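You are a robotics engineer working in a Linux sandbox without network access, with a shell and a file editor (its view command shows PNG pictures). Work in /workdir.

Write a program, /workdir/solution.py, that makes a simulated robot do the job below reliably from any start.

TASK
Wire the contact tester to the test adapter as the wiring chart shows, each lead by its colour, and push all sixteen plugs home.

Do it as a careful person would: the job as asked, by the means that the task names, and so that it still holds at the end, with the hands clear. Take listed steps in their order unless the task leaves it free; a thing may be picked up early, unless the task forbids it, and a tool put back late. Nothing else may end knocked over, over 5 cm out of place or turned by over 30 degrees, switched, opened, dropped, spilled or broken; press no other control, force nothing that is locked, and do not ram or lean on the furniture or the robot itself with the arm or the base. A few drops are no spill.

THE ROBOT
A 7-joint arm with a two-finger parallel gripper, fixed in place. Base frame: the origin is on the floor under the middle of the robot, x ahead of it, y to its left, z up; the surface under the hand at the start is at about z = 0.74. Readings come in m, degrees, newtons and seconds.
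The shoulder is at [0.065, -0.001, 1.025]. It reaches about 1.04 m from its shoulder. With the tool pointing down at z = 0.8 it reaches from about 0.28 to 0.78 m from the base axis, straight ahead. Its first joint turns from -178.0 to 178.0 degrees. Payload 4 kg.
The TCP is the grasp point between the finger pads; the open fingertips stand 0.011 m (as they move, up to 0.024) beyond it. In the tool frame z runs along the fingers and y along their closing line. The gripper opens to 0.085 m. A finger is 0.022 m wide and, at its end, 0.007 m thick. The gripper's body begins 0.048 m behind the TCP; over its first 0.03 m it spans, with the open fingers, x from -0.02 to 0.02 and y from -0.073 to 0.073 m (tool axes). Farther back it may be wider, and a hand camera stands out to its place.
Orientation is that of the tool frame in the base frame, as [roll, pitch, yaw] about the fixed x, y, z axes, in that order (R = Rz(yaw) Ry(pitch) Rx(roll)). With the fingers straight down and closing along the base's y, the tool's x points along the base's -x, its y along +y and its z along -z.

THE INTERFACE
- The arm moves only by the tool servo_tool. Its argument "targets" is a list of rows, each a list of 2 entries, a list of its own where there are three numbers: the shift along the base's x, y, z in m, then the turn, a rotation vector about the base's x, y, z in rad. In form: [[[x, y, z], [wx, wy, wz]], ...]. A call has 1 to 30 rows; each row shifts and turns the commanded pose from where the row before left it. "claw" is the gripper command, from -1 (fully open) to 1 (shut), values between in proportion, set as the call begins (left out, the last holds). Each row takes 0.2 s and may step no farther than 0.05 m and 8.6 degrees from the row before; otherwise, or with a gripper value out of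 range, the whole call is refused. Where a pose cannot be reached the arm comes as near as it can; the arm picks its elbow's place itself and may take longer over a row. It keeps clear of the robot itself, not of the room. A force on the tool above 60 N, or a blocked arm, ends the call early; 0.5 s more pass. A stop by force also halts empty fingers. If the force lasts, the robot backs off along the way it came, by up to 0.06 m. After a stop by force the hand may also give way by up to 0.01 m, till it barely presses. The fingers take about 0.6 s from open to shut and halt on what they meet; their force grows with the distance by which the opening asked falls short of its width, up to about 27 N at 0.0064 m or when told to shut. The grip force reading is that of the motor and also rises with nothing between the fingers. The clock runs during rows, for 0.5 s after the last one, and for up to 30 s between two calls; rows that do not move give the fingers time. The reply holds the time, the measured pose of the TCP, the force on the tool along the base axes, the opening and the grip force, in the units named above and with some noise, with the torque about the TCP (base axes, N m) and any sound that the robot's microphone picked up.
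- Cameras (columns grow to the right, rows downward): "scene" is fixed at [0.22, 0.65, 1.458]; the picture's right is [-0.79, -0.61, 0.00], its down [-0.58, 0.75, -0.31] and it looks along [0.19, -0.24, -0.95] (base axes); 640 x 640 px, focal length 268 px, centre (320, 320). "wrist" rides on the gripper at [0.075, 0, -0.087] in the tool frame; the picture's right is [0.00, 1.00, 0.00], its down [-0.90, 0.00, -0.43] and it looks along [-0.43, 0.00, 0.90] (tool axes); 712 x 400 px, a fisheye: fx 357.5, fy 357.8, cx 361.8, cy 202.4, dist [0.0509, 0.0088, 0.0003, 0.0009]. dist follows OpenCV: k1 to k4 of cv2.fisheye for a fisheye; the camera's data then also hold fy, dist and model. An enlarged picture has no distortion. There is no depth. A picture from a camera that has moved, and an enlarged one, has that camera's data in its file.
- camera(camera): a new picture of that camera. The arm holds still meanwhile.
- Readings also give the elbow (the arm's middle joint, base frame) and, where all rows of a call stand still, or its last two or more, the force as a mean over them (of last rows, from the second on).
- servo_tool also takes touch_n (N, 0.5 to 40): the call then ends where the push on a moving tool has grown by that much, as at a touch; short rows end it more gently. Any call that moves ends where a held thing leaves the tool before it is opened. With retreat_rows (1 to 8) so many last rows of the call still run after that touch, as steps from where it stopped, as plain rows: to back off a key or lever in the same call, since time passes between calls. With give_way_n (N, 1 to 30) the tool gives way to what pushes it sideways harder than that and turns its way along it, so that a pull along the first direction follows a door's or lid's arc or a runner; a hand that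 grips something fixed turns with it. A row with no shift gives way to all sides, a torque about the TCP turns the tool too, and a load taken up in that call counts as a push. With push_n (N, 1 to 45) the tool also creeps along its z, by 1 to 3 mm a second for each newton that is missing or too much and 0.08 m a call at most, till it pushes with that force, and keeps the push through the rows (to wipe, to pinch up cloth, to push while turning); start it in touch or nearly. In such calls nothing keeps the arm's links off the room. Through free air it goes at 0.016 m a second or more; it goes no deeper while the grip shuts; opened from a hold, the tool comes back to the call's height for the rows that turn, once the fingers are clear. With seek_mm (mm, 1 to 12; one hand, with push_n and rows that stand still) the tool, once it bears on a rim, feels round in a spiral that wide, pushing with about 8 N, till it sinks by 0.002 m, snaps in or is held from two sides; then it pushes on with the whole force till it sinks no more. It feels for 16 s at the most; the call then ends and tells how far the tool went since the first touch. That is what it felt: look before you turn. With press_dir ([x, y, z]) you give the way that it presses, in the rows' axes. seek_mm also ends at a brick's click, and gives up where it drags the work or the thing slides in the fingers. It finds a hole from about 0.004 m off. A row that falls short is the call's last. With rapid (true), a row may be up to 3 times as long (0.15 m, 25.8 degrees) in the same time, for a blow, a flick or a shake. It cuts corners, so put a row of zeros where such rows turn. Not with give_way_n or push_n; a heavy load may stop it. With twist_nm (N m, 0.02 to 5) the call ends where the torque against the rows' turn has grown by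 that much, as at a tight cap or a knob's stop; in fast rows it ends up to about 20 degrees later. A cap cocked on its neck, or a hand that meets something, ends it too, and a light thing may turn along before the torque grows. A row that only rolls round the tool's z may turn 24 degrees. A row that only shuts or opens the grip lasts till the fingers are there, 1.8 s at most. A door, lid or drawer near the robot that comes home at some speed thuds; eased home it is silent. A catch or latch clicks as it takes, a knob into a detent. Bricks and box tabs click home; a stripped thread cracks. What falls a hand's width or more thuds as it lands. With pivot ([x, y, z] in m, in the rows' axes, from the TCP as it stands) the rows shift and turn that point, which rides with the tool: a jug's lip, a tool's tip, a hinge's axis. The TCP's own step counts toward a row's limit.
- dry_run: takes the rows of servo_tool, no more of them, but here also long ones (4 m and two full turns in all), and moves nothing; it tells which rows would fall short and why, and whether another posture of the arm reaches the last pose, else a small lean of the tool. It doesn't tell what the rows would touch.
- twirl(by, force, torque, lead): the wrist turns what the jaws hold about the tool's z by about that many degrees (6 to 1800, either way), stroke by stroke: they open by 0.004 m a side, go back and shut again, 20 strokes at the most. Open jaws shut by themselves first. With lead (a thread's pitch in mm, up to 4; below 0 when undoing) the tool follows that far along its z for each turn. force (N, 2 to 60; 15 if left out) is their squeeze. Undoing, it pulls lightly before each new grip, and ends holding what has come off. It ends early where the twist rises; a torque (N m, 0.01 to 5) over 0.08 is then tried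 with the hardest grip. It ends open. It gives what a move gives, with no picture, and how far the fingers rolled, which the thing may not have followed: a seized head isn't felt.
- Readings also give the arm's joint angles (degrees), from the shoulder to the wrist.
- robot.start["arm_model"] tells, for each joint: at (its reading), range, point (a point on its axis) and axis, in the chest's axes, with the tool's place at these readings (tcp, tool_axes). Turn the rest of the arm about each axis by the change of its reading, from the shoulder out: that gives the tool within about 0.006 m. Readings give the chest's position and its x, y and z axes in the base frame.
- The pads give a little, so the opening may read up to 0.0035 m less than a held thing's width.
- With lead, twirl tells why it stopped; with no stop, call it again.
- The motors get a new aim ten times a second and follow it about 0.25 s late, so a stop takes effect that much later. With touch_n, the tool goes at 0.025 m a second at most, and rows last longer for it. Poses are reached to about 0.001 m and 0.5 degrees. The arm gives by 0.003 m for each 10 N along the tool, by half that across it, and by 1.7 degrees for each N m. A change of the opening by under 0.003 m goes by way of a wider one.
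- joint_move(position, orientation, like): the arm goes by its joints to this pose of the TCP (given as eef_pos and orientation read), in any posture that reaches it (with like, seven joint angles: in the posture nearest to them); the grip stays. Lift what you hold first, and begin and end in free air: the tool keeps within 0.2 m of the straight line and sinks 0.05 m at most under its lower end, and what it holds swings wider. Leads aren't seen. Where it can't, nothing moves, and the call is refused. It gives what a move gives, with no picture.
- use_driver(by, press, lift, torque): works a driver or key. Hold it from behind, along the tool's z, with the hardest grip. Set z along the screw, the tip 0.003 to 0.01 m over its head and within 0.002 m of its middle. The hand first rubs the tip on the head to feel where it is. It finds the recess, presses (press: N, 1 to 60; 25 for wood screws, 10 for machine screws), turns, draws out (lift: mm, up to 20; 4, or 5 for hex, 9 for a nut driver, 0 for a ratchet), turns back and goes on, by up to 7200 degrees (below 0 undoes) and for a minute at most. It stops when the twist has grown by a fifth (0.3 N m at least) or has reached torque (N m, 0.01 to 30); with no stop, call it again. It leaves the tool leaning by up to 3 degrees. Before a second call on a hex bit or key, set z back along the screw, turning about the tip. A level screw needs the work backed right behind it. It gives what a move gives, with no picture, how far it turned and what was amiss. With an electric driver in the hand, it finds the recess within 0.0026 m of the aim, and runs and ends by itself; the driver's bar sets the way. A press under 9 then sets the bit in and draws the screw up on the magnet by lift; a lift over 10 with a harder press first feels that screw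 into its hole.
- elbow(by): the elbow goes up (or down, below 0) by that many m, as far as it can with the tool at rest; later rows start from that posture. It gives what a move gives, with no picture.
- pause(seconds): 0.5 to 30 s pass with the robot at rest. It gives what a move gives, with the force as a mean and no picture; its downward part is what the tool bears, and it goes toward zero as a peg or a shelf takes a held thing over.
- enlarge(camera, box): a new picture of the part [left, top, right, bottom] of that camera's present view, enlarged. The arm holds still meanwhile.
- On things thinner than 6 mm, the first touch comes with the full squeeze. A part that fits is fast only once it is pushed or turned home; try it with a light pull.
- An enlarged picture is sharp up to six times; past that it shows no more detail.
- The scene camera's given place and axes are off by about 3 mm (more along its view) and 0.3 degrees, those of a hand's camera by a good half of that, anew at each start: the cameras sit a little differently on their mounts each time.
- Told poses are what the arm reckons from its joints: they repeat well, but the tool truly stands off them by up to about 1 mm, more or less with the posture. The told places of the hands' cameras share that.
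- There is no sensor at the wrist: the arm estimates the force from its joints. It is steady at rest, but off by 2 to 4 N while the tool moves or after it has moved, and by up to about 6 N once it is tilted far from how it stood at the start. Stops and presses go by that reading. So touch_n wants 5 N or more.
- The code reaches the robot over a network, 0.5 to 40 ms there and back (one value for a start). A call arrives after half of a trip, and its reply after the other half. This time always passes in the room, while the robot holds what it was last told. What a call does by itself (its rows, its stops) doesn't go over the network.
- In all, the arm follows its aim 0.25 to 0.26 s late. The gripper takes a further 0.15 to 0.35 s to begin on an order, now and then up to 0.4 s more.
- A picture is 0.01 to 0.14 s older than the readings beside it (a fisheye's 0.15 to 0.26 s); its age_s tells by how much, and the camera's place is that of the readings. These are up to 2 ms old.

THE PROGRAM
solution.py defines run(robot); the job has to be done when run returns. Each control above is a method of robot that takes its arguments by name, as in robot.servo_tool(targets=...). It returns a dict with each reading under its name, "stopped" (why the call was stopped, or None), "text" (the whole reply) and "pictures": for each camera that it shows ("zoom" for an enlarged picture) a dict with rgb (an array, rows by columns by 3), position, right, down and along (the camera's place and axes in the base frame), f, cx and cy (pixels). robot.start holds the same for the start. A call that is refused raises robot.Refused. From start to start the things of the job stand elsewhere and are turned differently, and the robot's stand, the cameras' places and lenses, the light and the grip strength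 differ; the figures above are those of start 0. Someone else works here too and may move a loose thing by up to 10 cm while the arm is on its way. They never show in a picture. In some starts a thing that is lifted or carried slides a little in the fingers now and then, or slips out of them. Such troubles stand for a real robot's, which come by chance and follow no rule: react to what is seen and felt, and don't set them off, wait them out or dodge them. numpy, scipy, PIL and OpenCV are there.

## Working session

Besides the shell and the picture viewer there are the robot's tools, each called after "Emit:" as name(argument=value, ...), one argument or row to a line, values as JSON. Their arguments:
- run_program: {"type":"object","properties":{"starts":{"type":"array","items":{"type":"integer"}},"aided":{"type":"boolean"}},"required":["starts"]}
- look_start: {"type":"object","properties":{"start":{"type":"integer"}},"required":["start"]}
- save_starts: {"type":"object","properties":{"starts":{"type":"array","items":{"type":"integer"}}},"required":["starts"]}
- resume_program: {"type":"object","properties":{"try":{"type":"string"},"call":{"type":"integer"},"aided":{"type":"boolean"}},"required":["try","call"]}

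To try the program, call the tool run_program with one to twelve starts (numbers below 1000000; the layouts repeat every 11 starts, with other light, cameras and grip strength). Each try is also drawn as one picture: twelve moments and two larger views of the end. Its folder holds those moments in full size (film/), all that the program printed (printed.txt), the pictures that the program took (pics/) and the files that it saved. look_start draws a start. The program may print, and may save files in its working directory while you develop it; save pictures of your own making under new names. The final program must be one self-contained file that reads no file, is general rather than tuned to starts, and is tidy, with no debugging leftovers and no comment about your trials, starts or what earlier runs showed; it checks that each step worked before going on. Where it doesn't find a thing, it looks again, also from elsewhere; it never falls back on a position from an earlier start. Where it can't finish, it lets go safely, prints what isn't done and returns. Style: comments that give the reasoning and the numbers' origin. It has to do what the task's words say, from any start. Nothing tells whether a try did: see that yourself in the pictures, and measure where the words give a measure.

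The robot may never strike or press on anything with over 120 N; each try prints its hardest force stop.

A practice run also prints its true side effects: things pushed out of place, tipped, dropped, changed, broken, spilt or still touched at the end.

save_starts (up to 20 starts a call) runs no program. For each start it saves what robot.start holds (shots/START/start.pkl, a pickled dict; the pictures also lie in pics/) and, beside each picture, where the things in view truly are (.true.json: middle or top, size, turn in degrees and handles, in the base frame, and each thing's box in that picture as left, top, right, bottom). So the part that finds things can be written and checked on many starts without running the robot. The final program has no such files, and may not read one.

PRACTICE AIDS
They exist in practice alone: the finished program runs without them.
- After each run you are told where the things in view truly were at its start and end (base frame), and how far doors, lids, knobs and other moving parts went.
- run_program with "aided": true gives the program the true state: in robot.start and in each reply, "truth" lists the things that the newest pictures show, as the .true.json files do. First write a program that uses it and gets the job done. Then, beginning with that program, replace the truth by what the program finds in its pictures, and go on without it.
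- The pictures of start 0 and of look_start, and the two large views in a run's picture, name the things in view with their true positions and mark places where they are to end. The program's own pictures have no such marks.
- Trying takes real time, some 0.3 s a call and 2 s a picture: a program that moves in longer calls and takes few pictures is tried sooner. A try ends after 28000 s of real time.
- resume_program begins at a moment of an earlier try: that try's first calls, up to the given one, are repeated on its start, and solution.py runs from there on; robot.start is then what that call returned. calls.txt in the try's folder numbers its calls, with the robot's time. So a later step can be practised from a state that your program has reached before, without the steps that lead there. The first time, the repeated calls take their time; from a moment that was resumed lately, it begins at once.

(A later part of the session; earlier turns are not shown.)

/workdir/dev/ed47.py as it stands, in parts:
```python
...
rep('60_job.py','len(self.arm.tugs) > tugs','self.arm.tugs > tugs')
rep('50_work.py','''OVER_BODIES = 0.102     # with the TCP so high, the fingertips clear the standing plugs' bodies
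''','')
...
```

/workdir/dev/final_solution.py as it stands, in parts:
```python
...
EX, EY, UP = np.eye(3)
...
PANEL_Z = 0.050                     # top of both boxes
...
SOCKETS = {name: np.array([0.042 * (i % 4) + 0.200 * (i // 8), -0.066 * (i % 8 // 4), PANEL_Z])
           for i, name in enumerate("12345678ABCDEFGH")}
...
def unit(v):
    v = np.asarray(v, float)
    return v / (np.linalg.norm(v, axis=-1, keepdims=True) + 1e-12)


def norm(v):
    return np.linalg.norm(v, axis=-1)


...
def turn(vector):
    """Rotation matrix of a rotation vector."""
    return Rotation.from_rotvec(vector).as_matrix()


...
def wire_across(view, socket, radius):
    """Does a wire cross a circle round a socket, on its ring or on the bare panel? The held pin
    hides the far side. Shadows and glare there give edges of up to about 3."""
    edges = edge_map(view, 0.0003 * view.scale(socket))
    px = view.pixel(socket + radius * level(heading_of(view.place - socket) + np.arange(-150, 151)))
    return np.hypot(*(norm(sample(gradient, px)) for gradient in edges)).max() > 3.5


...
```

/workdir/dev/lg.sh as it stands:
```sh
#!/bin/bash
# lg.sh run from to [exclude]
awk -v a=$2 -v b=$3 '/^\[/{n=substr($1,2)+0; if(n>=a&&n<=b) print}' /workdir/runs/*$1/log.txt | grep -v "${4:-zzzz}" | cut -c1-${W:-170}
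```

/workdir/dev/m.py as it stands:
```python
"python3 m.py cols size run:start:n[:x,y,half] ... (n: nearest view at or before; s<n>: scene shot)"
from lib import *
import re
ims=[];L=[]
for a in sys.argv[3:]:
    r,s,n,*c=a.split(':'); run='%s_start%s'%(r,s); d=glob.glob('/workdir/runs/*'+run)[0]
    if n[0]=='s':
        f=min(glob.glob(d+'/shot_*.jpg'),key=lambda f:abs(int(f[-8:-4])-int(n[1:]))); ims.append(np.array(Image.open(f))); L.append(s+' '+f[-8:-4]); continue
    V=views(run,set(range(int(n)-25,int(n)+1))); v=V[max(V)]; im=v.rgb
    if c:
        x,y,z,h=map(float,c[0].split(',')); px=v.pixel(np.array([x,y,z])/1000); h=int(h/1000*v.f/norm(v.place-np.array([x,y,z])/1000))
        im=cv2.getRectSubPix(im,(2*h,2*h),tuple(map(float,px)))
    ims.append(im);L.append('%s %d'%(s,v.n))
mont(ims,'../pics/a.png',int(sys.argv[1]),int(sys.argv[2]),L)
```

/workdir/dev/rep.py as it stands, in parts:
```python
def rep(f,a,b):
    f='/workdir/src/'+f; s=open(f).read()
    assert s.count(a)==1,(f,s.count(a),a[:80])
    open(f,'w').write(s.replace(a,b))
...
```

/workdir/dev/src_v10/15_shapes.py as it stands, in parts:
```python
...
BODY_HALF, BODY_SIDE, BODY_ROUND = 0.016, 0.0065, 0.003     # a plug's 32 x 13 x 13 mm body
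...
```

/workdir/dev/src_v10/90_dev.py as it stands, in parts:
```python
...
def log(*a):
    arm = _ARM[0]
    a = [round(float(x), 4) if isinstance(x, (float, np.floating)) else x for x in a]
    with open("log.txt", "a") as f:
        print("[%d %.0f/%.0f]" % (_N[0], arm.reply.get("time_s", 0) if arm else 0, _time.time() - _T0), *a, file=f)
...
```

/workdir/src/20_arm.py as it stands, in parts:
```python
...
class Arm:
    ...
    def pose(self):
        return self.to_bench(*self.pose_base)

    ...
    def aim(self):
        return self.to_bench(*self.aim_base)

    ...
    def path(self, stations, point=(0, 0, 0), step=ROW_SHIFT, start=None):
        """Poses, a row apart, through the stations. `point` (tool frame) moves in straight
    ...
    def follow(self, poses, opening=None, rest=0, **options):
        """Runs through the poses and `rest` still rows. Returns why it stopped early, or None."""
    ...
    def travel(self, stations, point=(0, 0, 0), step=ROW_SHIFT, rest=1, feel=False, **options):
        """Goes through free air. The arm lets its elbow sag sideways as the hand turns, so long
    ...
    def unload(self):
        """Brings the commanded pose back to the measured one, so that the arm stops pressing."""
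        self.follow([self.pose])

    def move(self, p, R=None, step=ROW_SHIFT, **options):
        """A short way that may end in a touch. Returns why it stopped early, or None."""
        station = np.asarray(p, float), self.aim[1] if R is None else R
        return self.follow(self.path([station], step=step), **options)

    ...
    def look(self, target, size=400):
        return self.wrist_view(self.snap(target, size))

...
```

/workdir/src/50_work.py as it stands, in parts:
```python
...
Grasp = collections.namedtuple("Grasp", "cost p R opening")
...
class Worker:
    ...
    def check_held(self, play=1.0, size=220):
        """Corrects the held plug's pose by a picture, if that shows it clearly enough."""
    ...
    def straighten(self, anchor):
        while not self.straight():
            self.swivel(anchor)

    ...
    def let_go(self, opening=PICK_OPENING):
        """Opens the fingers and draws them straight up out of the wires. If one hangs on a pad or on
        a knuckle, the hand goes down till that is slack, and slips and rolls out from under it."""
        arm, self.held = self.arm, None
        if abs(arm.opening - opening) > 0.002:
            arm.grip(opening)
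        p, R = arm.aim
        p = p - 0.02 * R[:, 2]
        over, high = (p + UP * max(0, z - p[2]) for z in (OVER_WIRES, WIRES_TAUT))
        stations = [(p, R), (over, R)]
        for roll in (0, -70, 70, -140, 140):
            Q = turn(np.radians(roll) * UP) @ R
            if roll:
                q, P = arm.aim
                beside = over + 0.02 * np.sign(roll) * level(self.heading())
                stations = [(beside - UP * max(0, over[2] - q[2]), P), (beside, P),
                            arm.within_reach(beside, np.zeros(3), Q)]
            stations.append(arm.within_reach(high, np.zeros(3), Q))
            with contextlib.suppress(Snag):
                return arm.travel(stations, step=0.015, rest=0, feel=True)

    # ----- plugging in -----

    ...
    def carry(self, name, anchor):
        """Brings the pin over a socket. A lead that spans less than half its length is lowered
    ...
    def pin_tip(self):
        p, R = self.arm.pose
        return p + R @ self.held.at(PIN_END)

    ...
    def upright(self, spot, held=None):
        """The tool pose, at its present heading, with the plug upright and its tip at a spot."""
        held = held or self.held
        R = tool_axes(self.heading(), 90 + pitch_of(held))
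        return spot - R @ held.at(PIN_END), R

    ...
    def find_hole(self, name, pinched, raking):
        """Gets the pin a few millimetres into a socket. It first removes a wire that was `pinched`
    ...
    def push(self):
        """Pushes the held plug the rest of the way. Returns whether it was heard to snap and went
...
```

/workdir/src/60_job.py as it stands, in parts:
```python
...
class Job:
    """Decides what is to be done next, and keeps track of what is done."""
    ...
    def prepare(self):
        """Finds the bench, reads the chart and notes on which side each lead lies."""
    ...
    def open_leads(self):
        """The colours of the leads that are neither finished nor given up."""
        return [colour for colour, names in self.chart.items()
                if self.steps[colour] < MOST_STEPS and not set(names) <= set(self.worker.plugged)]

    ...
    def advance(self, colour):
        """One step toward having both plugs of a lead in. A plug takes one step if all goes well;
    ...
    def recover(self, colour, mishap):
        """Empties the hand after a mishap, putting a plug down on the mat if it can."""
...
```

```bash
cd /workdir; for r in runs/041_*; do echo "$r: tugs $(grep -c TUG $r/log.txt) trouble $(grep -c TROUBLE $r/log.txt) hard $(grep -c '  hard' $r/log.txt) drag $(grep -c DRAG $r/log.txt) INSPECT $(grep INSPECT $r/log.txt | awk '{printf $NF}') $(grep -o 'FISH\|TOW\|ROLL\|SWEEP\|UNDER\|thud\|pop' $r/log.txt | tr '\n' ' ')"; done; grep "INSPECT\|TUG\|inspect\|press\|TROUBLE\|STOP" runs/041_start20003/log.txt | sed 's/\/[0-9]*\]/]/' | cut -c1-130 | head -50
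```

```text
runs/041_start20000: tugs 0 trouble 0 hard 4 drag 5 INSPECT 5 pop pop 
runs/041_start20001: tugs 0 trouble 0 hard 5 drag 0 INSPECT 56 
runs/041_start20002: tugs 0 trouble 2 hard 1 drag 0 INSPECT  thud 
runs/041_start20003: tugs 20 trouble 0 hard 29 drag 0 INSPECT 5815B5BG5BG5BG5B5BFG35B5BFG5B TOW TOW 
runs/041_start20004: tugs 0 trouble 0 hard 1 drag 0 INSPECT  TOW TOW 
runs/041_start20005: tugs 0 trouble 1 hard 5 drag 0 INSPECT 5E 
runs/041_start20006: tugs 0 trouble 0 hard 3 drag 0 INSPECT 58 TOW UNDER UNDER 
runs/041_start20007: tugs 0 trouble 0 hard 5 drag 0 INSPECT 15E 
runs/041_start20008: tugs 0 trouble 0 hard 3 drag 0 INSPECT 5 TOW TOW 
runs/041_start20009: tugs 0 trouble 0 hard 19 drag 46 INSPECT 578F57G pop pop pop pop pop pop pop pop pop pop pop pop pop pop pop pop pop pop pop pop 
runs/041_start20010: tugs 0 trouble 0 hard 3 drag 0 INSPECT 5 TOW 
runs/041_start20011: tugs 0 trouble 0 hard 4 drag 0 INSPECT 5 
[766 1846] inspect {'1': inf, '2': inf, '3': inf, '4': 0.5, '5': inf, '6': inf, '7': inf, '8': 1.0}
[771 1853] inspect {'1': 0.75, '2': 0.25, '3': 0.5, '5': inf, '6': inf, '7': inf, '8': 1.0}
[775 1858] inspect {'1': 0.75, '5': inf, '6': 0.0, '7': 0.25, '8': 1.0}
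[779 1863] inspect {'A': 0.0, 'B': 0.5, 'C': 0.25, 'D': 0.0, 'E': 0.25, 'F': 0.75, 'G': 0.25, 'H': 0.5}
[783 1868] inspect {'F': 0.75}
[788 1875] inspect {'F': 0.75}
[788 1875] INSPECT 5
[794 1887]   press [ 0.4  0.8 -0.6] [-0.2  0.4  1.7]  True 0.0086
[798 1892] TUG [-0.0082 -0.0629  0.1089] [ 2.3323 -1.0633 -2.6   ]
[802 1896] TUG [-0.009  -0.0618  0.1139] [-0.4279 -3.2522 -3.3   ]
[807 1907] INSPECT 8
[813 1920]   press [-3.2  1.1 -0.2] [-0.8 -1.8  0.2]  True 0.0079
[821 1934] inspect {'1': inf, '2': inf, '3': inf, '4': 0.5, '5': inf, '6': inf, '7': inf, '8': 2.0}
[826 1940] inspect {'1': 1.25, '2': 0.25, '3': 0.5, '5': inf, '6': inf, '7': inf, '8': 2.0}
[830 1946] inspect {'1': 1.0, '5': inf, '6': 0.0, '7': 0.5, '8': 0.5}
[834 1951] inspect {'A': 0.0, 'B': 0.25, 'C': 0.5, 'D': 0.0, 'E': 0.75, 'F': 1.0, 'G': 0.0, 'H': 0.25}
[838 1956] inspect {'E': 0.75, 'F': 1.0}
[843 1963] inspect {'E': 0.75, 'F': 0.75}
[843 1963] INSPECT 1
[849 1976]   press [-0.2  1.9 -0.2] [-1.2 -1.3  1.1]  True 0.0094
[853 1986] INSPECT 5
[859 1996]   press [ 0.3  1.  -0.4] [-1.1 -0.1  2.3]  True 0.0083
[863 2002] TUG [-0.0077 -0.062   0.1159] [ 4.5233 -1.985  -2.6   ]
[867 2006] TUG [-0.0102 -0.062   0.118 ] [ 2.4023 -1.6997 -1.8   ]
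[872 2017] INSPECT B
[879 2031]   press [-0.8  1.   0. ] [-0.9 -2.   1.4]  True 0.0097
[888 2048] inspect {'1': 0.5, '2': 0.0, '3': 0.25, '4': 0.75, '5': inf, '6': -0.25, '7': 0.25, '8': 0.25}
[892 2054] inspect {'4': 0.5, '5': inf}
[896 2058] inspect {'5': inf}
[900 2062] inspect {'A': 0.5, 'B': 0.5, 'C': 0.5, 'D': 0.0, 'E': 0.25, 'F': inf, 'G': inf, 'H': inf}
[904 2067] inspect {'F': 0.25, 'G': inf, 'H': inf}
[909 2074] inspect {'G': 2.0, 'H': 0.75}
[909 2074] INSPECT 5
[917 2091]   press [ 0.2  1.1 -0.4] [-0.9  0.6  2.3]  True 0.0094
[921 2097] TUG [-0.0065 -0.065   0.1216] [ 1.2006 -1.3448 -5.    ]
[925 2100] TUG [-0.009  -0.0618  0.1199] [ 1.9791 -0.7093 -5.9   ]
[930 2112] INSPECT B
[936 2124]   press [-1.2  0.9 -0.4] [-0.8  0.5  5.1]  False 0.0083
[940 2134] INSPECT G
[946 2146]   press [0.4 2.6 2.8] [ 0.1 -0.7  1.6]  True 0.0086
[956 2163] inspect {'1': 0.5, '2': 0.0, '3': 0.75, '4': 0.75, '5': inf, '6': -0.75, '7': 0.25, '8': 0.5}
[960 2170] inspect {'3': 0.75, '4': 0.75, '5': inf}
[964 2173] inspect {'3': 0.75, '4': 0.75, '5': inf}
[968 2178] inspect {'A': 0.5, 'B': 0.0, 'C': 0.0, 'D': 0.25, 'E': 0.5, 'F': inf, 'G': inf, 'H': inf}
[972 2183] inspect {'F': 0.75, 'G': inf, 'H': inf}
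[977 2190] inspect {'F': 0.75, 'G': 1.25, 'H': 0.5}
[977 2190] INSPECT 5
[985 2207]   press [-1.9  1.1 -0.4] [-0.1  0.   1. ]  True 0.0086
[989 2212] TUG [-0.0087 -0.0633  0.1196] [ 1.4134 -0.7087 -2.    ]
[993 2216] TUG [-0.0087 -0.0615  0.1218] [-0.5689 -2.8278 -3.3   ]
```

```bash
cd /workdir; grep "RESULT\|INSPECT\|TUG\|inspect\|press\|TROUBLE\|STOP\|DRAG\|FISH\|unplug\|pop\|thud" runs/041_start20009/log.txt | sed 's/\/[0-9]*\]/]/' | cut -c1-130 | head -90
```

```text
[66 133] RESULT purple E home
[111 244] RESULT purple 8 home
[153 339] RESULT yellow A home
[199 452] RESULT yellow 3 home
[243 553] RESULT blue 2 home
[287 681] RESULT blue F home
[334 787] RESULT white 5 home
[376 899] RESULT white B home
[423 1026] RESULT green 4 home
[466 1150] RESULT green H home
[510 1262] RESULT black G home
[557 1385]   press [-0.3 -0.5 -0.1] [-1.3 -0.1  0.9]  True 0.0084
[562 1394] RESULT black 6 home
[608 1510]   press [ 0.4 -0.4  2.6] [-1.8 -1.1 -0.8]  True 0.0093
[613 1515]   unplug 0.0128
[614 1515] HEARD pop
[614 1517]   unplugged pop [-2.4024 -0.5731 -2.2   ] 0.0128
[622 1527]   DRAG [1. 0. 0.] False
[634 1544]   press [-0.2  0.2  1.9] [-2.6 -1.2 -0.6]  True 0.0093
[639 1548]   unplug 0.0133
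[640 1548] HEARD pop
[640 1551]   unplugged pop [-2.2601 -0.8555 -1.2   ] 0.0133
[648 1561]   DRAG [-1. -0. -0.] True
[650 1566]   DRAG [0. 1. 0.] True
[652 1570]   DRAG [-0. -1. -0.] True
[654 1575]   DRAG [1. 0. 0.] True
[656 1579]   DRAG [-1. -0. -0.] True
[668 1596]   press [ 0.3 -0.3  2.6] [-3.4 -2.   0.6]  True 0.0096
[673 1601]   unplug 0.0133
[674 1601] HEARD pop
[674 1603]   unplugged pop [-2.965  -1.5648 -1.5   ] 0.0133
[682 1614]   DRAG [0. 1. 0.] True
[684 1618]   DRAG [-0. -1. -0.] True
[686 1623]   DRAG [1. 0. 0.] True
[688 1627]   DRAG [-1. -0. -0.] True
[690 1632]   DRAG [0. 1. 0.] True
[702 1649]   press [0.2 0.1 1.8] [-3.6 -2.9  0.2]  True 0.0093
[707 1653]   unplug 0.0128
[708 1653] HEARD pop
[708 1656]   unplugged pop [-0.2763 -2.1222 -2.1   ] 0.0128
[716 1666]   DRAG [-0. -1. -0.] True
[718 1671]   DRAG [1. 0. 0.] True
[720 1675]   DRAG [-1. -0. -0.] True
[722 1680]   DRAG [0. 1. 0.] True
[724 1684]   DRAG [-0. -1. -0.] True
[736 1702]   press [ 0.6 -0.3  1.9] [-3.3 -1.6  0.1]  True 0.0096
[742 1712] RESULT orange 7 home
[786 1839] RESULT orange D home
[828 1934] RESULT red C home
[871 2053] RESULT red 1 home
[875 2058] inspect {'1': inf, '2': inf, '3': inf, '4': 1.0, '5': inf, '6': inf, '7': inf, '8': 0.75}
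[880 2064] inspect {'1': inf, '2': 0.0, '3': 0.25, '4': 0.5, '5': inf, '6': inf, '7': 2.75, '8': 0.75}
[884 2070] inspect {'1': 0.25, '5': inf, '6': -0.25, '7': 2.75, '8': 1.25}
[888 2075] inspect {'A': 0.5, 'B': 0.5, 'C': -0.25, 'D': 0.0, 'E': 0.0, 'F': inf, 'G': 0.0, 'H': inf}
[892 2082] inspect {'F': inf, 'H': 0.0}
[896 2085] inspect {'F': inf}
[896 2085] INSPECT 5
[902 2098]   press [ 0.5  0.4 -0.3] [-1.1 -1.3  1.1]  True 0.0093
[906 2107] INSPECT 7
[912 2117]   press [0.5 0.5 2.1] [-2.5  0.1  1. ]  True 0.0084
[925 2140]   unplug 0.0133
[926 2140] HEARD pop
[926 2142]   unplugged pop [-2.1892 -0.926  -3.9   ] 0.0133
[934 2153]   DRAG [1. 0. 0.] True
[936 2157]   DRAG [-1. -0. -0.] True
[938 2162]   DRAG [0. 1. 0.] True
[940 2166]   DRAG [-0. -1. -0.] True
[942 2171]   DRAG [1. 0. 0.] True
[954 2189]   press [-0.2 -0.1  2.4] [-2.3 -0.5 -0.1]  True 0.0093
[959 2193]   unplug 0.0133
[960 2193] HEARD pop
[960 2195]   unplugged pop [-2.4033 -0.2903 -2.2   ] 0.0128
[968 2206]   DRAG [-1. -0. -0.] True
[970 2210]   DRAG [0. 1. 0.] True
[972 2215]   DRAG [-0. -1. -0.] True
[974 2220]   DRAG [1. 0. 0.] True
[976 2224]   DRAG [-1. -0. -0.] True
[988 2241]   press [ 0.3 -0.2  2.1] [-2.8 -0.6  1. ]  True 0.0096
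[993 2246]   unplug 0.0128
[994 2246] HEARD pop
[994 2248]   unplugged pop [-2.2619 -0.2899 -3.9   ] 0.0128
[1002 2258]   DRAG [0. 1. 0.] True
[1004 2263]   DRAG [-0. -1. -0.] True
[1006 2268]   DRAG [1. 0. 0.] True
[1008 2272]   DRAG [-1. -0. -0.] True
[1010 2277]   DRAG [0. 1. 0.] True
[1019 2287] STOP stopped in row 1: the held thing left the tool; the commanded pose is now the measured one
[1023 2296]   press [ 0.3 -0.3  2. ] [-3.8 -1.7 -1. ]  True 0.0093
[1028 2301]   unplug 0.0128
[1029 2301] HEARD pop
```

```bash
cd /workdir; grep "RESULT\|INSPECT\|TUG\|inspect\|press\|TROUBLE\|STOP\|DRAG\|FISH\|  seat\|hard\|push" runs/041_start20009/log.txt | sed 's/\/[0-9]*\]/]/' | cut -c1-120 | awk '{n=substr($1,2)+0; if(n>1029) print}'; grep "RESULT\|press\|DRAG\|rake" runs/041_start20000/log.txt | cut -c1-100 | head -16; grep -B3 "TROUBLE" runs/041_start2000[25]/log.txt | cut -c20-200; cd dev; python3 m.py 4 380 041:20009:336 041:20009:378 041:20009:594 041:20009:622 041:20009:648 041:20009:650 041:20009:652 041:20009:1249
```

```text
[1037 2313]   DRAG [-0. -1. -0.] True
[1039 2318]   DRAG [1. 0. 0.] True
[1041 2322]   DRAG [-1. -0. -0.] True
[1043 2327]   DRAG [0. 1. 0.] True
[1045 2332]   DRAG [-0. -1. -0.] True
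[1050 2338]   push -16.4 [-2.8 -1.1  0.9] snap True 0.0128 44.7
[1054 2342] STOP stopped in row 1: the held thing left the tool; the commanded pose is now the measured one
[1056 2348]   hard [-0.3  1.3  2.4] [-2.3 -1.4  2.2]  True 0.0096
[1058 2350]   press [0.1 0.1 2.7] [-1.3 -1.9 -0.1]  True 0.0093
[1062 2354]   seat -0.5 0.5297 0.5297 0.416 [-0.5 -0.1]
[1072 2367]   DRAG [1. 0. 0.] True
[1074 2372]   DRAG [-1. -0. -0.] True
[1076 2376]   DRAG [0. 1. 0.] True
[1078 2381]   DRAG [-0. -1. -0.] True
[1080 2386]   DRAG [1. 0. 0.] True
[1085 2392]   push -16.2 [-2.4 -1.3  1.9] snap True 0.0128 44.5
[1090 2401] STOP stopped in row 12: the force on the tool passed its limit at 60 N (the readings are from after the stop
[1090 2404]   hard [-1.   0.9  1.6] [-3.  -0.9  3.1]  True 0.0096
[1092 2407]   press [-0.8  1.5  1.9] [-3.1 -0.9  0.9]  True 0.0093
[1096 2410]   seat -1.0 0.516 0.516 0.2604 [-0.3  0.6]
[1098 2417] RESULT orange 7 home
[1098 2417] INSPECT 8
[1102 2426]   hard [-0.5  1.  -0.6] [-2.6 -4.2 25.9]  False 0.0104
[1104 2429]   press [0.3 1.2 2.3] [-3.2 -0.6 -0.3]  True 0.0096
[1108 2433]   seat 0.75 0.4738 0.4736 0.4999 [-0.8 -0.3]
[1109 2440] INSPECT F
[1114 2453]   hard [ 3.1  1.6 -0.2] [-0.9  1.3 -1.7]  True 0.0084
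[1116 2456]   press [ 0.4 -0.4  1.3] [-1.8  1.3  0.1]  True 0.0096
[1120 2459]   seat 0.5 0.3933 0.3933 0.1822 [-0.1 -0.3]
[1125 2472] inspect {'1': 0.0, '2': 0.0, '3': -1.0, '4': 0.25, '5': inf, '6': -0.5, '7': 3.25, '8': 0.0}
[1129 2478] inspect {'5': inf, '7': 2.5}
[1133 2482] inspect {'5': inf, '7': 2.5}
[1137 2486] inspect {'A': 0.5, 'B': 0.25, 'C': inf, 'D': -0.25, 'E': inf, 'F': inf, 'G': inf, 'H': inf}
[1141 2491] inspect {'C': 0.5, 'E': -1.0, 'F': inf, 'G': inf, 'H': inf}
[1145 2497] inspect {'F': -0.5, 'G': 0.75, 'H': 0.0}
[1145 2497] INSPECT 5
[1151 2512]   hard [-0.9 -0.4 -0.3] [-1.8 -1.4  1.9]  True 0.0084
[1153 2515]   press [-0.3 -0.6 -0.4] [-2.8 -0.7 -1.3]  True 0.0084
[1157 2525] INSPECT 7
[1161 2533]   hard [0.1 1.  2.1] [-2.3 -2.4  4.4]  True 0.0093
[1163 2536]   press [-0.6  0.3  2.2] [-2.6  0.6 -0.5]  True 0.0093
[1167 2539]   seat 2.5 0.7629 0.3165 0.5848 [-0.1 -0.9]
[1184 2571]   DRAG [-1. -0. -0.] True
[1186 2575]   DRAG [0. 1. 0.] True
[1188 2580]   DRAG [-0. -1. -0.] True
[1190 2584]   DRAG [1. 0. 0.] True
[1192 2589]   DRAG [-1. -0. -0.] True
[1197 2595]   push -18.2 [-2.2 -5.7 23. ] snap False 0.0128 44.6
[1200 2597]   seat 0.0 0.7442 0.7442 0.5243 [-0.5 -0.1]
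[1203 2602]   hard [-0.4  0.4 -1.1] [-3.  -5.2 24.1]  False 0.0096
[1205 2606]   press [ 0.1 -0.4 -0.4] [-2.8 -1.7 -0.5]  True 0.0096
[1210 2615] RESULT orange 7 home
[1215 2623] inspect {'1': -0.25, '2': 0.0, '3': -1.0, '4': 0.5, '5': inf, '6': -0.75, '7': inf, '8': inf}
[1219 2629] inspect {'5': -0.5, '7': inf, '8': 0.25}
[1223 2633] inspect {'7': 0.0}
[1227 2637] inspect {'A': 0.5, 'B': 0.25, 'C': inf, 'D': 0.0, 'E': inf, 'F': inf, 'G': inf, 'H': inf}
[1231 2642] inspect {'C': 0.25, 'E': 0.0, 'F': 0.0, 'G': inf, 'H': inf}
[1235 2648] inspect {'G': inf, 'H': 0.0}
[1235 2648] INSPECT G
[1239 2657]   hard [ 0.6  1.3 -0.8] [-1.5 -6.9 25.2]  False 0.0096
[1241 2660]   press [ 0.7  1.2 -0.1] [-1.  -1.7 -0.8]  True 0.0093
[65 138/215] RESULT purple E home
[108 248/342] RESULT purple 8 home
[152 350/465] RESULT yellow A home
[198 468/611] RESULT yellow 3 home
[241 563/724] RESULT blue 2 home
[286 684/872] RESULT blue F home
[327 774/981] RESULT white 5 home
[369 889/1124] RESULT white B home
[404 993/1269]   rake
[418 1012/1297]   press [0.5 1.  4.2] [ 1.  -2.  -0.7]  True 0.0068
[432 1030/1331]   DRAG [1. 0. 0.] True
[434 1034/1341]   DRAG [-1. -0. -0.] True
[436 1039/1348]   DRAG [0. 1. 0.] True
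[438 1044/1357]   DRAG [-0. -1. -0.] True
[440 1048/1367]   DRAG [1. 0. 0.] True
[453 1066/1390]   press [ 0.3  1.6 -0.3] [ 0.2 -2.1  1.1]  True 0.0099
/log.txt-[78 170/280]   close Plug([461.8  37.6   6.5] h50 up0 s0.75) 0.8282
/log.txt-[78 170/280]   grasp Plug([461.8  37.6   6.5] h50 up0 s0.75) pitch 90 skew 28 lean 0 lift 0.002 ease 0.9665 cost 7.1298
/log.txt-[83 186/305]   gripped 0.02 [-0.0009  0.0008  0.0005] [-0.269  -0.1693  0.19  ] [ 17.6  65.4   9.   47.5  -9.   67.5 -33.4] 40.5
/log.txt:[83 186/305] TROUBLE the fingers don't hold the plug's body 

/log.txt-[278 656/916]   gripped 0.0184 [-0.0004 -0.0001  0.0004] [-0.2325  0.559   0.41  ] [69.3 60.9 -1.4 57.9  1.3 61.4 16.2] 28.4
/log.txt-[278 656/916]   swivel 0.044 0.062 90.0995
/log.txt-[285 694/965]   swivelled [-0.7873  0.002   1.5366] [-0.2106  1.061  -1.    ] 9.1435 0.018
/log.txt:[287 696/968] TROUBLE the plug is held by its edges 

/log.txt-[393 929/1216]   close Plug([-124.8  -65.    23.5] h54 up-1 s0.71) 0.8146
/log.txt-[393 929/1217]   grasp Plug([-124.8  -65.    23.5] h54 up-1 s0.71) pitch 65 skew 15 lean 0 lift 0.0 ease 0.9235 cost 1.3584
/log.txt-[398 936/1221]   gripped 0.0 [-0.0007 -0.0003  0.0003] [-1.9793 -1.5847  1.48  ] [  95.4   40.1    7.7  111.7   33.4   35.7 -124.1] 33.4
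/log.txt:[398 936/1221] TROUBLE the fingers don't hold the plug's body 
```

View /workdir/pics/a.png

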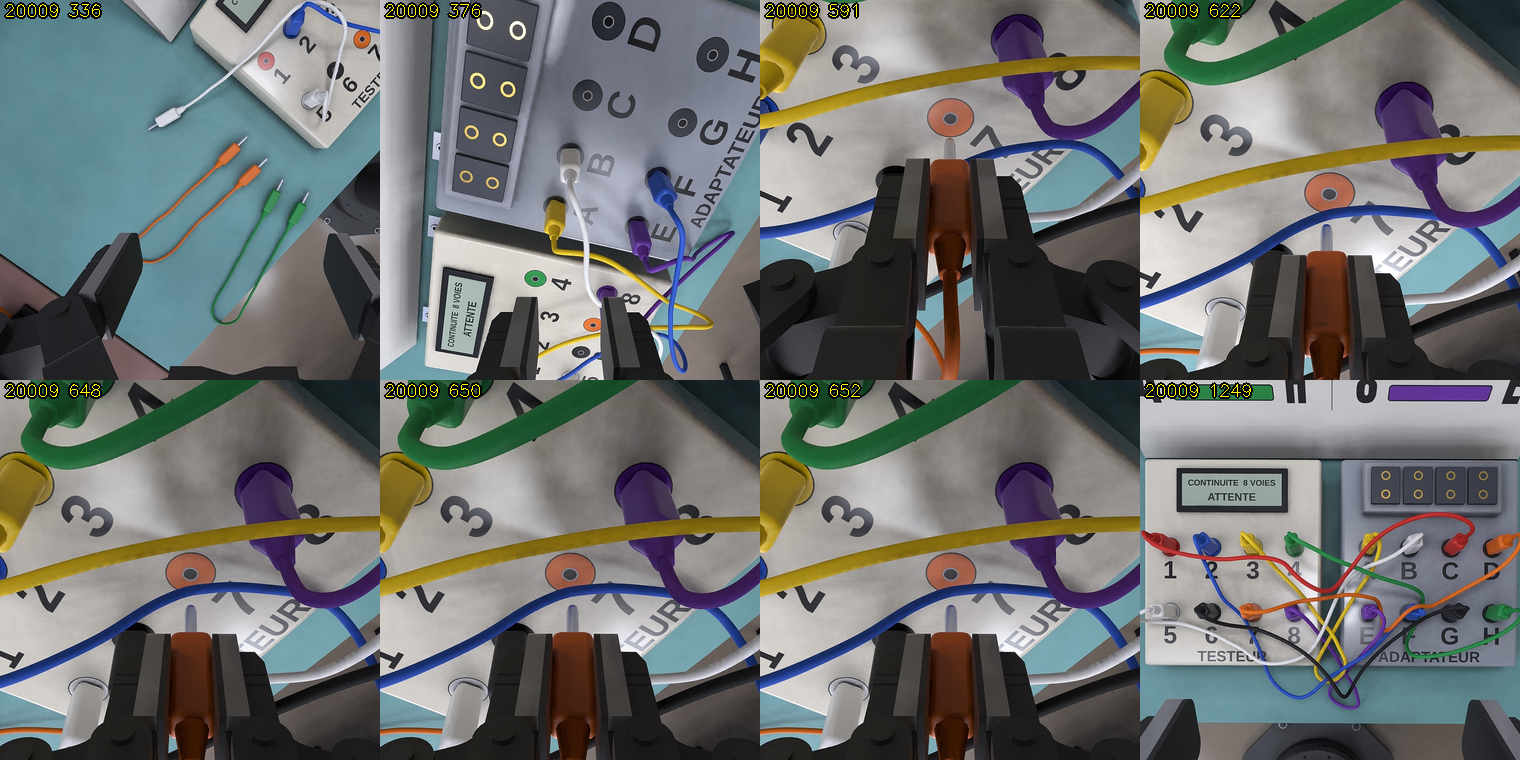

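```bash
cd /workdir; W=120 dev/lg.sh 041_start20009 1168 1200 "DRAG\|HEARD"; grep "stance 7" runs/041_start20009/log.txt; cd dev; python3 m.py 4 380 041:20009:562 041:20009:612 041:20009:884:84,-66,60,45 041:20009:1167 041:20009:1184 041:20009:1192 041:20009:1200 041:20009:1223:84,-66,60,45; cat e18.py | head -70
```

```text
[1168 2546/3813]   stance 7 110.0 1.0 2.8134
[1172 2556/3825]   straddle [ 1.4169 -0.4507 -0.1073]
[1175 2558/3830]   unplug 0.0128
[1176 2560/3836]   unplugged pop [-2.9681 -0.5749 -3.1   ] 0.0133
[1178 2561/3840]   held [-3.   0.1 19.2] 13.4 0.71 moved [-1.4 -0.  -1.1] 1.3 0.0133 guess -0.0008 0.0 0.0202 12.1
[1178 2561/3840]   ring [ 0.1  0.2 -0. ]
[1182 2566/3849]   peck [-0.1  0.8  0. ] [-0.2  0.6 -1.8] [-1.6 -1.5 -1.5] True
[1196 2594/3932]   peck [ 0.5 -0.1  0. ] [ -0.2  -0.6 -13.4] [-3.9 -1.4  7.8] False
[1197 2595/3936]   push -18.2 [-2.2 -5.7 23. ] snap False 0.0128 44.6
[1200 2597/3942]   seat 0.0 0.7442 0.7442 0.5243 [-0.5 -0.1]
[588 1478/1910]   stance 7 35.0 1.0 1.42
[906 2107/2886]   stance 7 -145.0 0.7456 1.472
[917 2127/2920]   stance 7 110.0 1.0 3.8465
[1157 2525/3786]   stance 7 -155.0 0.9298 2.2341
[1168 2546/3813]   stance 7 110.0 1.0 2.8134


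def creep(w, colour, name, anchor, rake=None):
    arm = w.arm
    w.straighten(None); w.carry(name, None)
    socket = w.find_hole(name, 0)
    if socket is None: socket = SOCKETS[name]
    arm.move(arm.aim[0] + 0.025 * UP, step=0.008)
    home = socket + 0.008 * EX
    arm.move(*w.upright(home + 0.008 * UP), step=0.008)
    for way, dwell in [(-0.014 * EX, 0), (-0.02 * EX, 0), (-0.02 * EX, 20), (-0.025 * EX - 0.025 * EY, 0), (-0.02 * EX + 0.02 * EY, 0)]:
        arm.look(socket, 270); log("CREEP before", way, dwell)
        arm.follow(arm.path([w.upright(home + 0.0005 * UP), w.upright(socket + 0.0005 * UP), w.upright(socket + way + 0.0005 * UP)], step=0.008))
        if dwell: arm.robot.pause(seconds=dwell)
        arm.look(socket, 270); log("CREEP far", (w.pin_tip() - socket) * 1000)
        arm.move(*w.upright(home + 0.002 * UP), step=0.03)
        for t in (0, 1, 2, 4, 12):
            if t: arm.take(arm.robot.pause(seconds=t))
            arm.look(socket, 270); log("CREEP t", t)
    w.plugged[name] = colour
    w.find_hole(name, 0); w.push(); w.let_go()


def carry2(self, name, anchor):
    R, tip = self.plan_stance(name, self.held, anchor), self.held.at(PIN_END)
    p = SOCKETS[name] + (OVER_WIRES - PANEL_Z) * UP - R @ tip
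    if anchor and name == "H":
        v = int(self.arm.origin[0] * 1e6) % 2
        shift = [-0.1 * EY, -0.12 * EY - 0.08 * EX][v]
        log("DRAPE", v)
        self.arc(*self.arm.within_reach(p + shift, np.zeros(3), R), anchor); shot(self.arm)
        self.arm.travel([(p, R)], tip, step=0.02, feel=True); shot(self.arm)
        return self.expect_plug()
    Worker.carry(self, name, anchor)


def run(robot):
    job = Job(robot)
    job.prepare()
    job.chart["red"] = ("1", "B")
    test = job.arm.origin[1] < 0.41
    if not test: job.worker.carry = lambda *a: carry2(job.worker, *a)
    for c in ("yellow", "blue", "green") + ("red",) * int(test):
        if c == "red": job.worker.insert = lambda *a, **k: creep(job.worker, *a, **k)
        for i in range(4):
            if c not in job.open_leads() or "B" in job.worker.plugged: break
            try: job.advance(c)
            except job.mishaps as m:
                job.recover(c, m)
                if c == "red": return
    job.stand_clear()
```

View /workdir/pics/a.png

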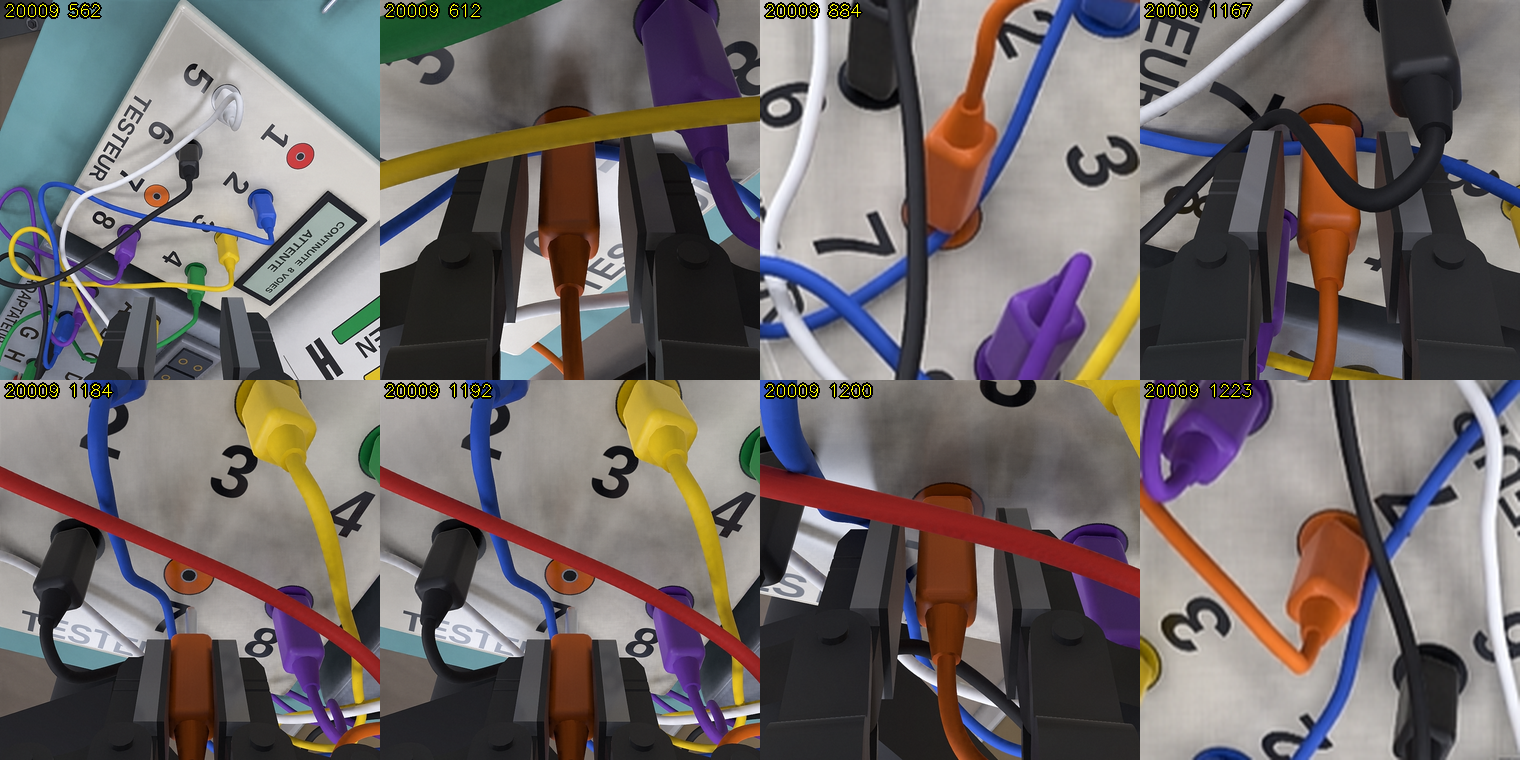

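```bash
cd /workdir; grep -l -i fork dev/e1*.py; cat $(grep -l -i fork dev/e1*.py | tail -1); grep -h -i -A4 "FORK" runs/03[89]_*/log.txt | grep -v "HEARD\|^--" | cut -c1-110 | head -60; sed -n '/^def wire_across/,/^def /p' src/*.py
```

```text
dev/e17.py


def tz(arm, socket, colour="red"):
    arm.look(socket + 0.005 * UP, 220)
    b = arm.origin + arm.frame @ socket
    t = [t for t in arm.robot.truth or [] if t["name"] == colour + " test plug" and norm(np.array(t["centre"][:2]) - b[:2]) < 0.01]
    return (round((t[0]["centre"][2] - 0.802) * 1000), t[0]["tilt"]) if t else (9, 0)


def stroke(w, socket, heading, way, opening, lift):
    arm = w.arm
    R = tool_axes(heading, 90.0)
    low = socket + (fingertip(opening) - 0.001) * UP
    start, end = low - 0.017 * way * R[:, 0], low + (0.004 if lift else 0.012) * way * R[:, 0]
    arm.follow(arm.path([(start + 0.012 * UP, R)], step=0.008) + arm.path([(start, R), (end, R)], step=0.003, start=(start + 0.012 * UP, R)), opening=opening)
    log("   stroke", (arm.pose[0] - end) * 1000, arm.force, arm.heard)
    if lift:
        arm.grip(0)
        o = arm.opening
        arm.move(end + 0.004 * UP, step=0.002)
        log("   lifted", o, (arm.pose[0] - end) * 1000, arm.force, arm.heard)
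        arm.move(end, step=0.002)
        arm.grip(opening)
    arm.move(end + 0.012 * UP, step=0.006)
    arm.move(low + 0.012 * UP, step=0.006)


def light(w, socket):
    arm = w.arm
    home = socket + (2 * BODY_HALF + fingertip(0.009)) * UP
    arm.move(home + 0.016 * UP, tool_axes(w.heading(), 90.0), step=0.01)
    arm.grip(0.009)
    arm.move(home - 0.017 * UP, step=0.0025, touch_n=28)
    out = [arm.pose[0][2] - home[2]]; heard = arm.heard
    arm.move(home - 0.002 * UP); out.append(arm.pose[0][2] - home[2])
    arm.move(home - 0.001 * UP); out.append(arm.pose[0][2] - home[2])
    arm.move(home + 0.006 * UP)
    arm.move(home - 0.006 * UP, step=0.001, touch_n=6); out.append(arm.pose[0][2] - home[2])
    log("  LIGHT", (np.array(out) * 1000).round(1), heard)
    arm.move(arm.pose[0] + 0.003 * UP)
    arm.grip(PICK_OPENING)
    arm.move(*w.upright(socket - PIN_LENGTH * UP, STANDING_HOLD), step=0.008)


def trials(w, colour, name, anchor, rake=None):
    arm = w.arm
    w.straighten(None); w.carry(name, None)
    socket = w.find_hole(name, 0)
    if socket is None: socket = SOCKETS[name]
    v = int(arm.origin[0] * 1e5)
    for k in range(7):
        if k:
            way = (-0.024 if k % 2 else 0.024) * EX
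            arm.follow(arm.path([w.upright(socket + 0.02 * UP), w.upright(socket + 0.02 * UP + way), w.upright(socket + 0.001 * UP + way), w.upright(socket + 0.001 * UP)], step=0.006), rest=1)
            for _ in range(2): arm.move(arm.aim[0] - 0.8 * (w.pin_tip() - socket) * [1, 1, 0])
            arm.move(arm.aim[0] - 0.02 * UP, step=0.0025, touch_n=8)
            if w.pin_tip()[2] > PANEL_Z - 0.004:
                log("missed")
                if w.find_hole(name, 0) is None: return
        felt = w.push()
        d = (w.pin_tip()[2] - PANEL_Z) * 1000
        arm.grip(PICK_OPENING)
        w.plugged[name], w.held = colour, None
        w.seen_home(socket)
        log("TRIAL", k, "felt", felt, d, tz(arm, socket))
        light(w, socket)
        w.seen_home(socket)
        z = tz(arm, socket)
        log("  PRESSED", z)
        heading = w.heading()
        for j in range(2):
            if z[0] < 1: break
            v += 1
            opening, lift = [(0.022, False), (0.017, False), (0.02, True)][2 if j else v % 3]
            for way in (1, -1):
                stroke(w, socket, heading, way, opening, lift)
                z = tz(arm, socket)
                log("  FORK", opening, lift, way, z)
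        arm.grip(PICK_OPENING)
        arm.move(*w.upright(socket - PIN_LENGTH * UP, STANDING_HOLD), step=0.008)
        if k < 6:
            w.unplug(name)
            arm.move(*w.upright(socket + 0.016 * UP), step=0.015, rest=2)
            w.check_held(0.6, 270)
    w.let_go()


def run(robot):
    job = Job(robot)
    job.prepare()
    job.chart["red"] = ("1", "B")
    for c in ("yellow", "green", "red"):
        if c == "red": job.worker.insert = lambda *a, **k: trials(job.worker, *a, **k)
        for i in range(4):
            if c not in job.open_leads() or "B" in job.worker.plugged: break
            try: job.advance(c)
            except job.mishaps as m:
                job.recover(c, m)
                if c == "red": return
[298 650/828]   FORK 0.017 False 1 (4, 1)
[299 654/834]    stroke [-2.3766  0.8559  3.32  ] [-2.4065  2.1186  5.2   ] 
[302 656/839]   FORK 0.017 False -1 (4, 0)
[303 660/844]    stroke [6.9751 0.7844 3.5057] [7.0688 1.9878 5.5   ] 
[305 662/848]    lifted 0.0128 [5.0666 0.1459 3.8057] [ 5.6532  3.259  -0.8   ] 
[310 666/855]   FORK 0.02 True 1 (4, 1)
[311 670/859]    stroke [-2.2264  0.9565  3.8057] [-2.971   0.9866  6.2   ] 
[313 672/863]    lifted 0.0128 [-1.0944  0.3921  4.0057] [-1.4177  3.1097  0.1   ] 
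[318 676/871]   FORK 0.02 True -1 (4, 0)
[321 679/873]   unplug 0.0131
[322 682/876]   unplugged pop [ 0.2809  1.6974 -1.3   ] 0.0128
[324 683/879]   held [-4.7 -0.  18. ] 14.3 0.72 moved [-1.5  0.4 -1.5] 2.5 0.0128 guess -0.0018 -0.0 0.0192 11
[349 713/919]   FORK 0.022 False 1 (3, 1)
[350 717/926]    stroke [-4.4274  0.5996  3.5849] [-4.8801  0.9138  6.4   ] 
[353 719/929]   FORK 0.022 False -1 (3, 1)
[354 722/933]    stroke [ 4.5021 -0.6893  3.2057] [ 4.3144 -0.9144  6.3   ] 
[356 724/938]    lifted 0.0131 [2.8042 0.0159 3.7057] [ 3.1795  2.1956 -0.2   ] 
[361 729/946]   FORK 0.02 True 1 (3, 0)
[362 732/950]    stroke [-5.0527 -1.0405  3.7057] [-7.4939 -1.2812  7.    ] 
[364 734/954]    lifted 0.0128 [-3.2862  0.0221  3.9057] [-5.1659  3.6005  0.2   ] 
[369 739/961]   FORK 0.02 True -1 (3, 0)
[372 742/964]   unplug 0.0128
[373 744/967]   unplugged pop [-0.3557  1.9088 -0.6   ] 0.0128
[375 745/969]   held [-4.   0.  18.4] 13.8 0.8 moved [-1.5  0.4 -1.5] 1.9 0.0128 guess -0.0013 0.0 0.0196 11.8
[458 840/1105]   FORK 0.02 True 1 (3, 0)
[459 844/1109]    stroke [-5.4072  0.7897  3.3057] [-5.7267 -0.7842  6.9   ] 
[461 846/1114]    lifted 0.0128 [-2.2953  0.2275  3.6057] [-2.8308  2.1182  1.1   ] 
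[466 850/1122]   FORK 0.02 True -1 (3, 0)
[467 854/1127]    stroke [ 4.3597 -0.8937  3.4057] [ 6.0829 -1.5488  6.2   ] 
[469 856/1132]    lifted 0.0128 [ 3.1568 -0.1173  3.7057] [ 3.5333  1.9839 -0.6   ] 
[474 860/1139]   FORK 0.02 True 1 (3, 0)
[475 863/1143]    stroke [-2.7192 -0.0558  2.2057] [-3.3243  0.7741  3.7   ] 
[477 865/1147]    lifted 0.0128 [-2.2243  0.0154  2.1057] [-2.0537  2.7554 -1.8   ] 
[482 869/1155]   FORK 0.02 True -1 (3, 0)
[485 873/1157]   unplug 0.0131
[486 875/1160]   unplugged pop [0.352  1.3439 0.3   ] 0.0128
[488 876/1163]   held [-4.8  0.  18.8] 14.0 0.8 moved [-1.3  0.4 -1.4] 2.1 0.0128 guess -0.0023 0.0 0.0199 11.
[524 916/1220]   FORK 0.017 False 1 (4, 0)
[525 920/1227]    stroke [-6.3324  1.4851  3.72  ] [-5.092   0.7014  5.1   ] 
[528 922/1231]   FORK 0.017 False -1 (4, 1)
[529 925/1237]    stroke [ 1.3177 -0.1402  0.6057] [4.0282 2.0551 2.2   ] 
[531 928/1242]    lifted 0.0128 [-0.0968  0.141   0.9057] [ 2.823   4.8115 -4.1   ] 
[536 933/1251]   FORK 0.02 True 1 (4, 0)
[537 936/1256]    stroke [-6.1129  0.1027  3.5057] [-5.6567 -0.1478  7.3   ] 
[539 938/1260]    lifted 0.0128 [-5.4058  0.1035  3.8057] [-4.6696  2.3989  1.1   ] 
[544 942/1268]   FORK 0.02 True -1 (4, 1)
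[300 662/824]   FORK 0.022 False 1 (3, 0)
[301 666/830]    stroke [-2.2094  2.1981  3.6697] [-2.622   1.4749  5.2   ] 
[304 668/833]   FORK 0.022 False -1 (3, 0)
[305 671/838]    stroke [ 5.7374 -1.8376  3.4905] [ 5.7424 -3.8672  4.8   ] 
[307 674/842]    lifted 0.0128 [ 3.1929 -2.1302  3.7905] [ 2.2719 -2.3955 -0.5   ] 
[312 678/849]   FORK 0.02 True 1 (3, 1)
[313 681/855]    stroke [-0.3936  0.4195  0.7905] [-2.5542  2.253   2.7   ] 
[315 683/859]    lifted 0.0128 [-0.3904 -0.4291  0.8905] [-0.3592  1.4836 -5.1   ] 
[320 687/867]   FORK 0.02 True -1 (3, 0)
[323 691/871]   unplug 0.0132
[324 693/874]   unplugged pop [ 0.0742 -0.919  -1.6   ] 0.0132
[326 694/876]   held [-4.  -0.1 18.4] 13.9 0.76 moved [-0.8 -0.  -1.5] 1.8 0.0128 guess -0.0022 -0.0 0.0196 12
[355 728/926]   FORK 0.02 True 1 (3, 0)
[356 731/931]    stroke [-4.426   2.7495  3.4905] [-5.3783  1.1108  5.2   ] 
def wire_across(view, socket, radius):
    """Does a wire cross a circle round a socket, on its ring or on the bare panel? The held pin
    hides the far side. Shadows and glare there give edges of up to about 3."""
    edges = edge_map(view, 0.0003 * view.scale(socket))
    px = view.pixel(socket + radius * level(heading_of(view.place - socket) + np.arange(-150, 151)))
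    return np.hypot(*(norm(sample(gradient, px)) for gradient in edges)).max() > 3.5


GAPS = np.arange(-0.001, 0.014, 0.00025)    # under a standing plug; it pops out at about 11 mm
HOME_GAP, PROUD_GAP = 0.0006, 0.0014        # views are good to 0.5 mm; a pinched wire leaves 2 mm


def seat_profile(view, socket, play):
```

```bash
cd /workdir; sed -n 7,20p src/15_shapes.py; cat > dev/ed48.py <<'E'
from rep import *
rep('50_work.py','''        p, R = arm.aim
        p = p - 0.02 * R[:, 2]
        over, high''','''        stance, R = Grasp(0, *arm.aim, opening), arm.aim[1]
        p = stance.p - 0.02 * R[:, 2]
        over, high''')
rep('50_work.py','''                return arm.travel(stations, step=0.015, rest=0, feel=True)
''','''                return arm.travel(stations, step=0.015, rest=0, feel=True)
            self.misses.append(stance)      # next time, the hand comes from another side
''')
E
cd dev; python3 ed48.py; cat > e20.py <<'E'


def tz(arm, socket, colour="red"):
    arm.look(socket + 0.005 * UP, 220)
    b = arm.origin + arm.frame @ socket
    t = [t for t in arm.robot.truth or [] if t["name"] == colour + " test plug" and norm(np.array(t["centre"][:2]) - b[:2]) < 0.01]
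    return round((t[0]["centre"][2] - 0.802) * 1000) if t else 9


def wiggle(w, angles):
    arm = w.arm
    tip = w.pin_tip()
    p, R = arm.pose[0] - 0.006 * UP, arm.aim[1]
    a = np.concatenate([np.linspace(u, v, int(abs(v - u) / 7) + 2)[1:] for u, v in zip([0] + angles, angles)])
    T = turn(np.radians(a)[:, None] * UP)
    arm.follow([(p + 0.003 * UP, R), (p, R)] + list(zip(tip + T @ (p - tip), T @ R)))
    log("   wiggle", (w.pin_tip()[2] - PANEL_Z) * 1000, arm.force, arm.heard, arm.opening)
    arm.unload()


def trials(w, colour, name, anchor, rake=None):
    arm = w.arm
    w.straighten(None); w.carry(name, None)
    v = int(arm.origin[0] * 1e5)
    for k in range(6):
        w.straighten(None)
        if norm((w.pin_tip() - SOCKETS[name]) * [1, 1, 0.3]) > 0.02: w.carry(name, None)
        socket = w.find_hole(name, False, False)
        if socket is None: socket = SOCKETS[name]; log("TRIAL nohole")
        else:
            felt = w.push()
            z = tz(arm, socket)
            log("TRIAL", k, "felt", felt, z)
            for j in range(3):
                if z < 1: break
                wiggle(w, [45, -45, 0])
                z = tz(arm, socket)
                log("  TWIST", j, z)
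            arm.move(arm.aim[0] + 0.03 * UP, step=0.004, touch_n=30)
            arm.move(*w.upright(socket + 0.016 * UP), step=0.015, rest=2)
            w.check_held(0.6, 270)
        way = np.array([(24, -38, 0), (-24, -38, 0), (0, -40, 0), (-14, 20, 0), (14, 20, 0)][(v + k) % 5]) / 1000
        places = [socket - 0.014 * unit(way) + 0.03 * UP, socket - 0.014 * unit(way) + 0.0005 * UP, socket + way + 0.0005 * UP, socket + 0.018 * UP]
        arm.follow(arm.path([w.upright(place) for place in places], step=0.006), rest=1)
        log("  LONG", way * 1000, wire_across(arm.look(socket, 270), socket, BODY_SIDE + 0.0003))
    w.plugged[name] = colour
    w.find_hole(name, False, False); w.push(); w.let_go()


def run(robot):
    job = Job(robot)
    job.prepare()
    job.chart["red"] = ("1", "B")
    for c in ("yellow", "green", "red"):
        if c == "red": job.worker.insert = lambda *a, **k: trials(job.worker, *a, **k)
        for i in range(4):
            if c not in job.open_leads() or "B" in job.worker.plugged: break
            try: job.advance(c)
            except job.mishaps as m:
                job.recover(c, m)
                if c == "red": return
E
./mk.sh dev/e20.py; grep -h "TRIAL 0" ../runs/03[89]*/log.txt /dev/null -H | cut -c1-90
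```

```text
MAT = (-0.42, -0.20, -1.0, 0.75, 0.31, 0.0)
TESTER = (-0.027, -0.124, 0.0, 0.153, 0.096, PANEL_Z)
ADAPTER = (0.173, -0.124, 0.0, 0.353, 0.096, PANEL_Z)
FURNITURE = np.array([MAT, TESTER, ADAPTER,
                      (0.193, 0.030, 0.0, 0.333, 0.090, 0.070),     # the adapter's contact block
                      (-1.50, -0.25, -0.05, -0.44, 0.31, 0.10),     # the next bench and its trays
                      (-1.50, 0.29, -1.0, 1.50, 1.00, 2.0),         # wall behind, with its sill
                      (0.75, -2.00, -1.0, 1.50, 1.00, 2.0)])        # wall on the right
CHART_CORNER = np.array([-0.052, 0.115, 0.0])   # lower left
CHART_WIDTH, CHART_HEIGHT = 0.425, 0.31
CHART_UP = unit([0, 0.165, 0.26])
CORNERS = np.array(list(itertools.product((0, 3), (1, 4), (2, 5))))


../runs/038_start11131/log.txt:[255 601/758] TRIAL 0 felt True -18.4985 (0, 1)
../runs/038_start12151/log.txt:[242 596/729] TRIAL 0 felt True -18.5032 (0, 1)
../runs/038_start139/log.txt:[240 555/660] TRIAL 0 felt True -18.4252 (0, 1)
../runs/038_start2014/log.txt:[257 612/754] TRIAL 0 felt True -18.4762 (0, 1)
../runs/038_start5053/log.txt:[255 630/782] TRIAL 0 felt True -18.2795 (0, 1)
../runs/038_start6066/log.txt:[271 641/746] TRIAL 0 felt True -18.5799 (0, 1)
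../runs/038_start8092/log.txt:[238 585/745] TRIAL 0 felt True -18.4462 (0, 1)
../runs/038_start9105/log.txt:[254 608/744] TRIAL 0 felt False -16.4722 (2, 1)
```

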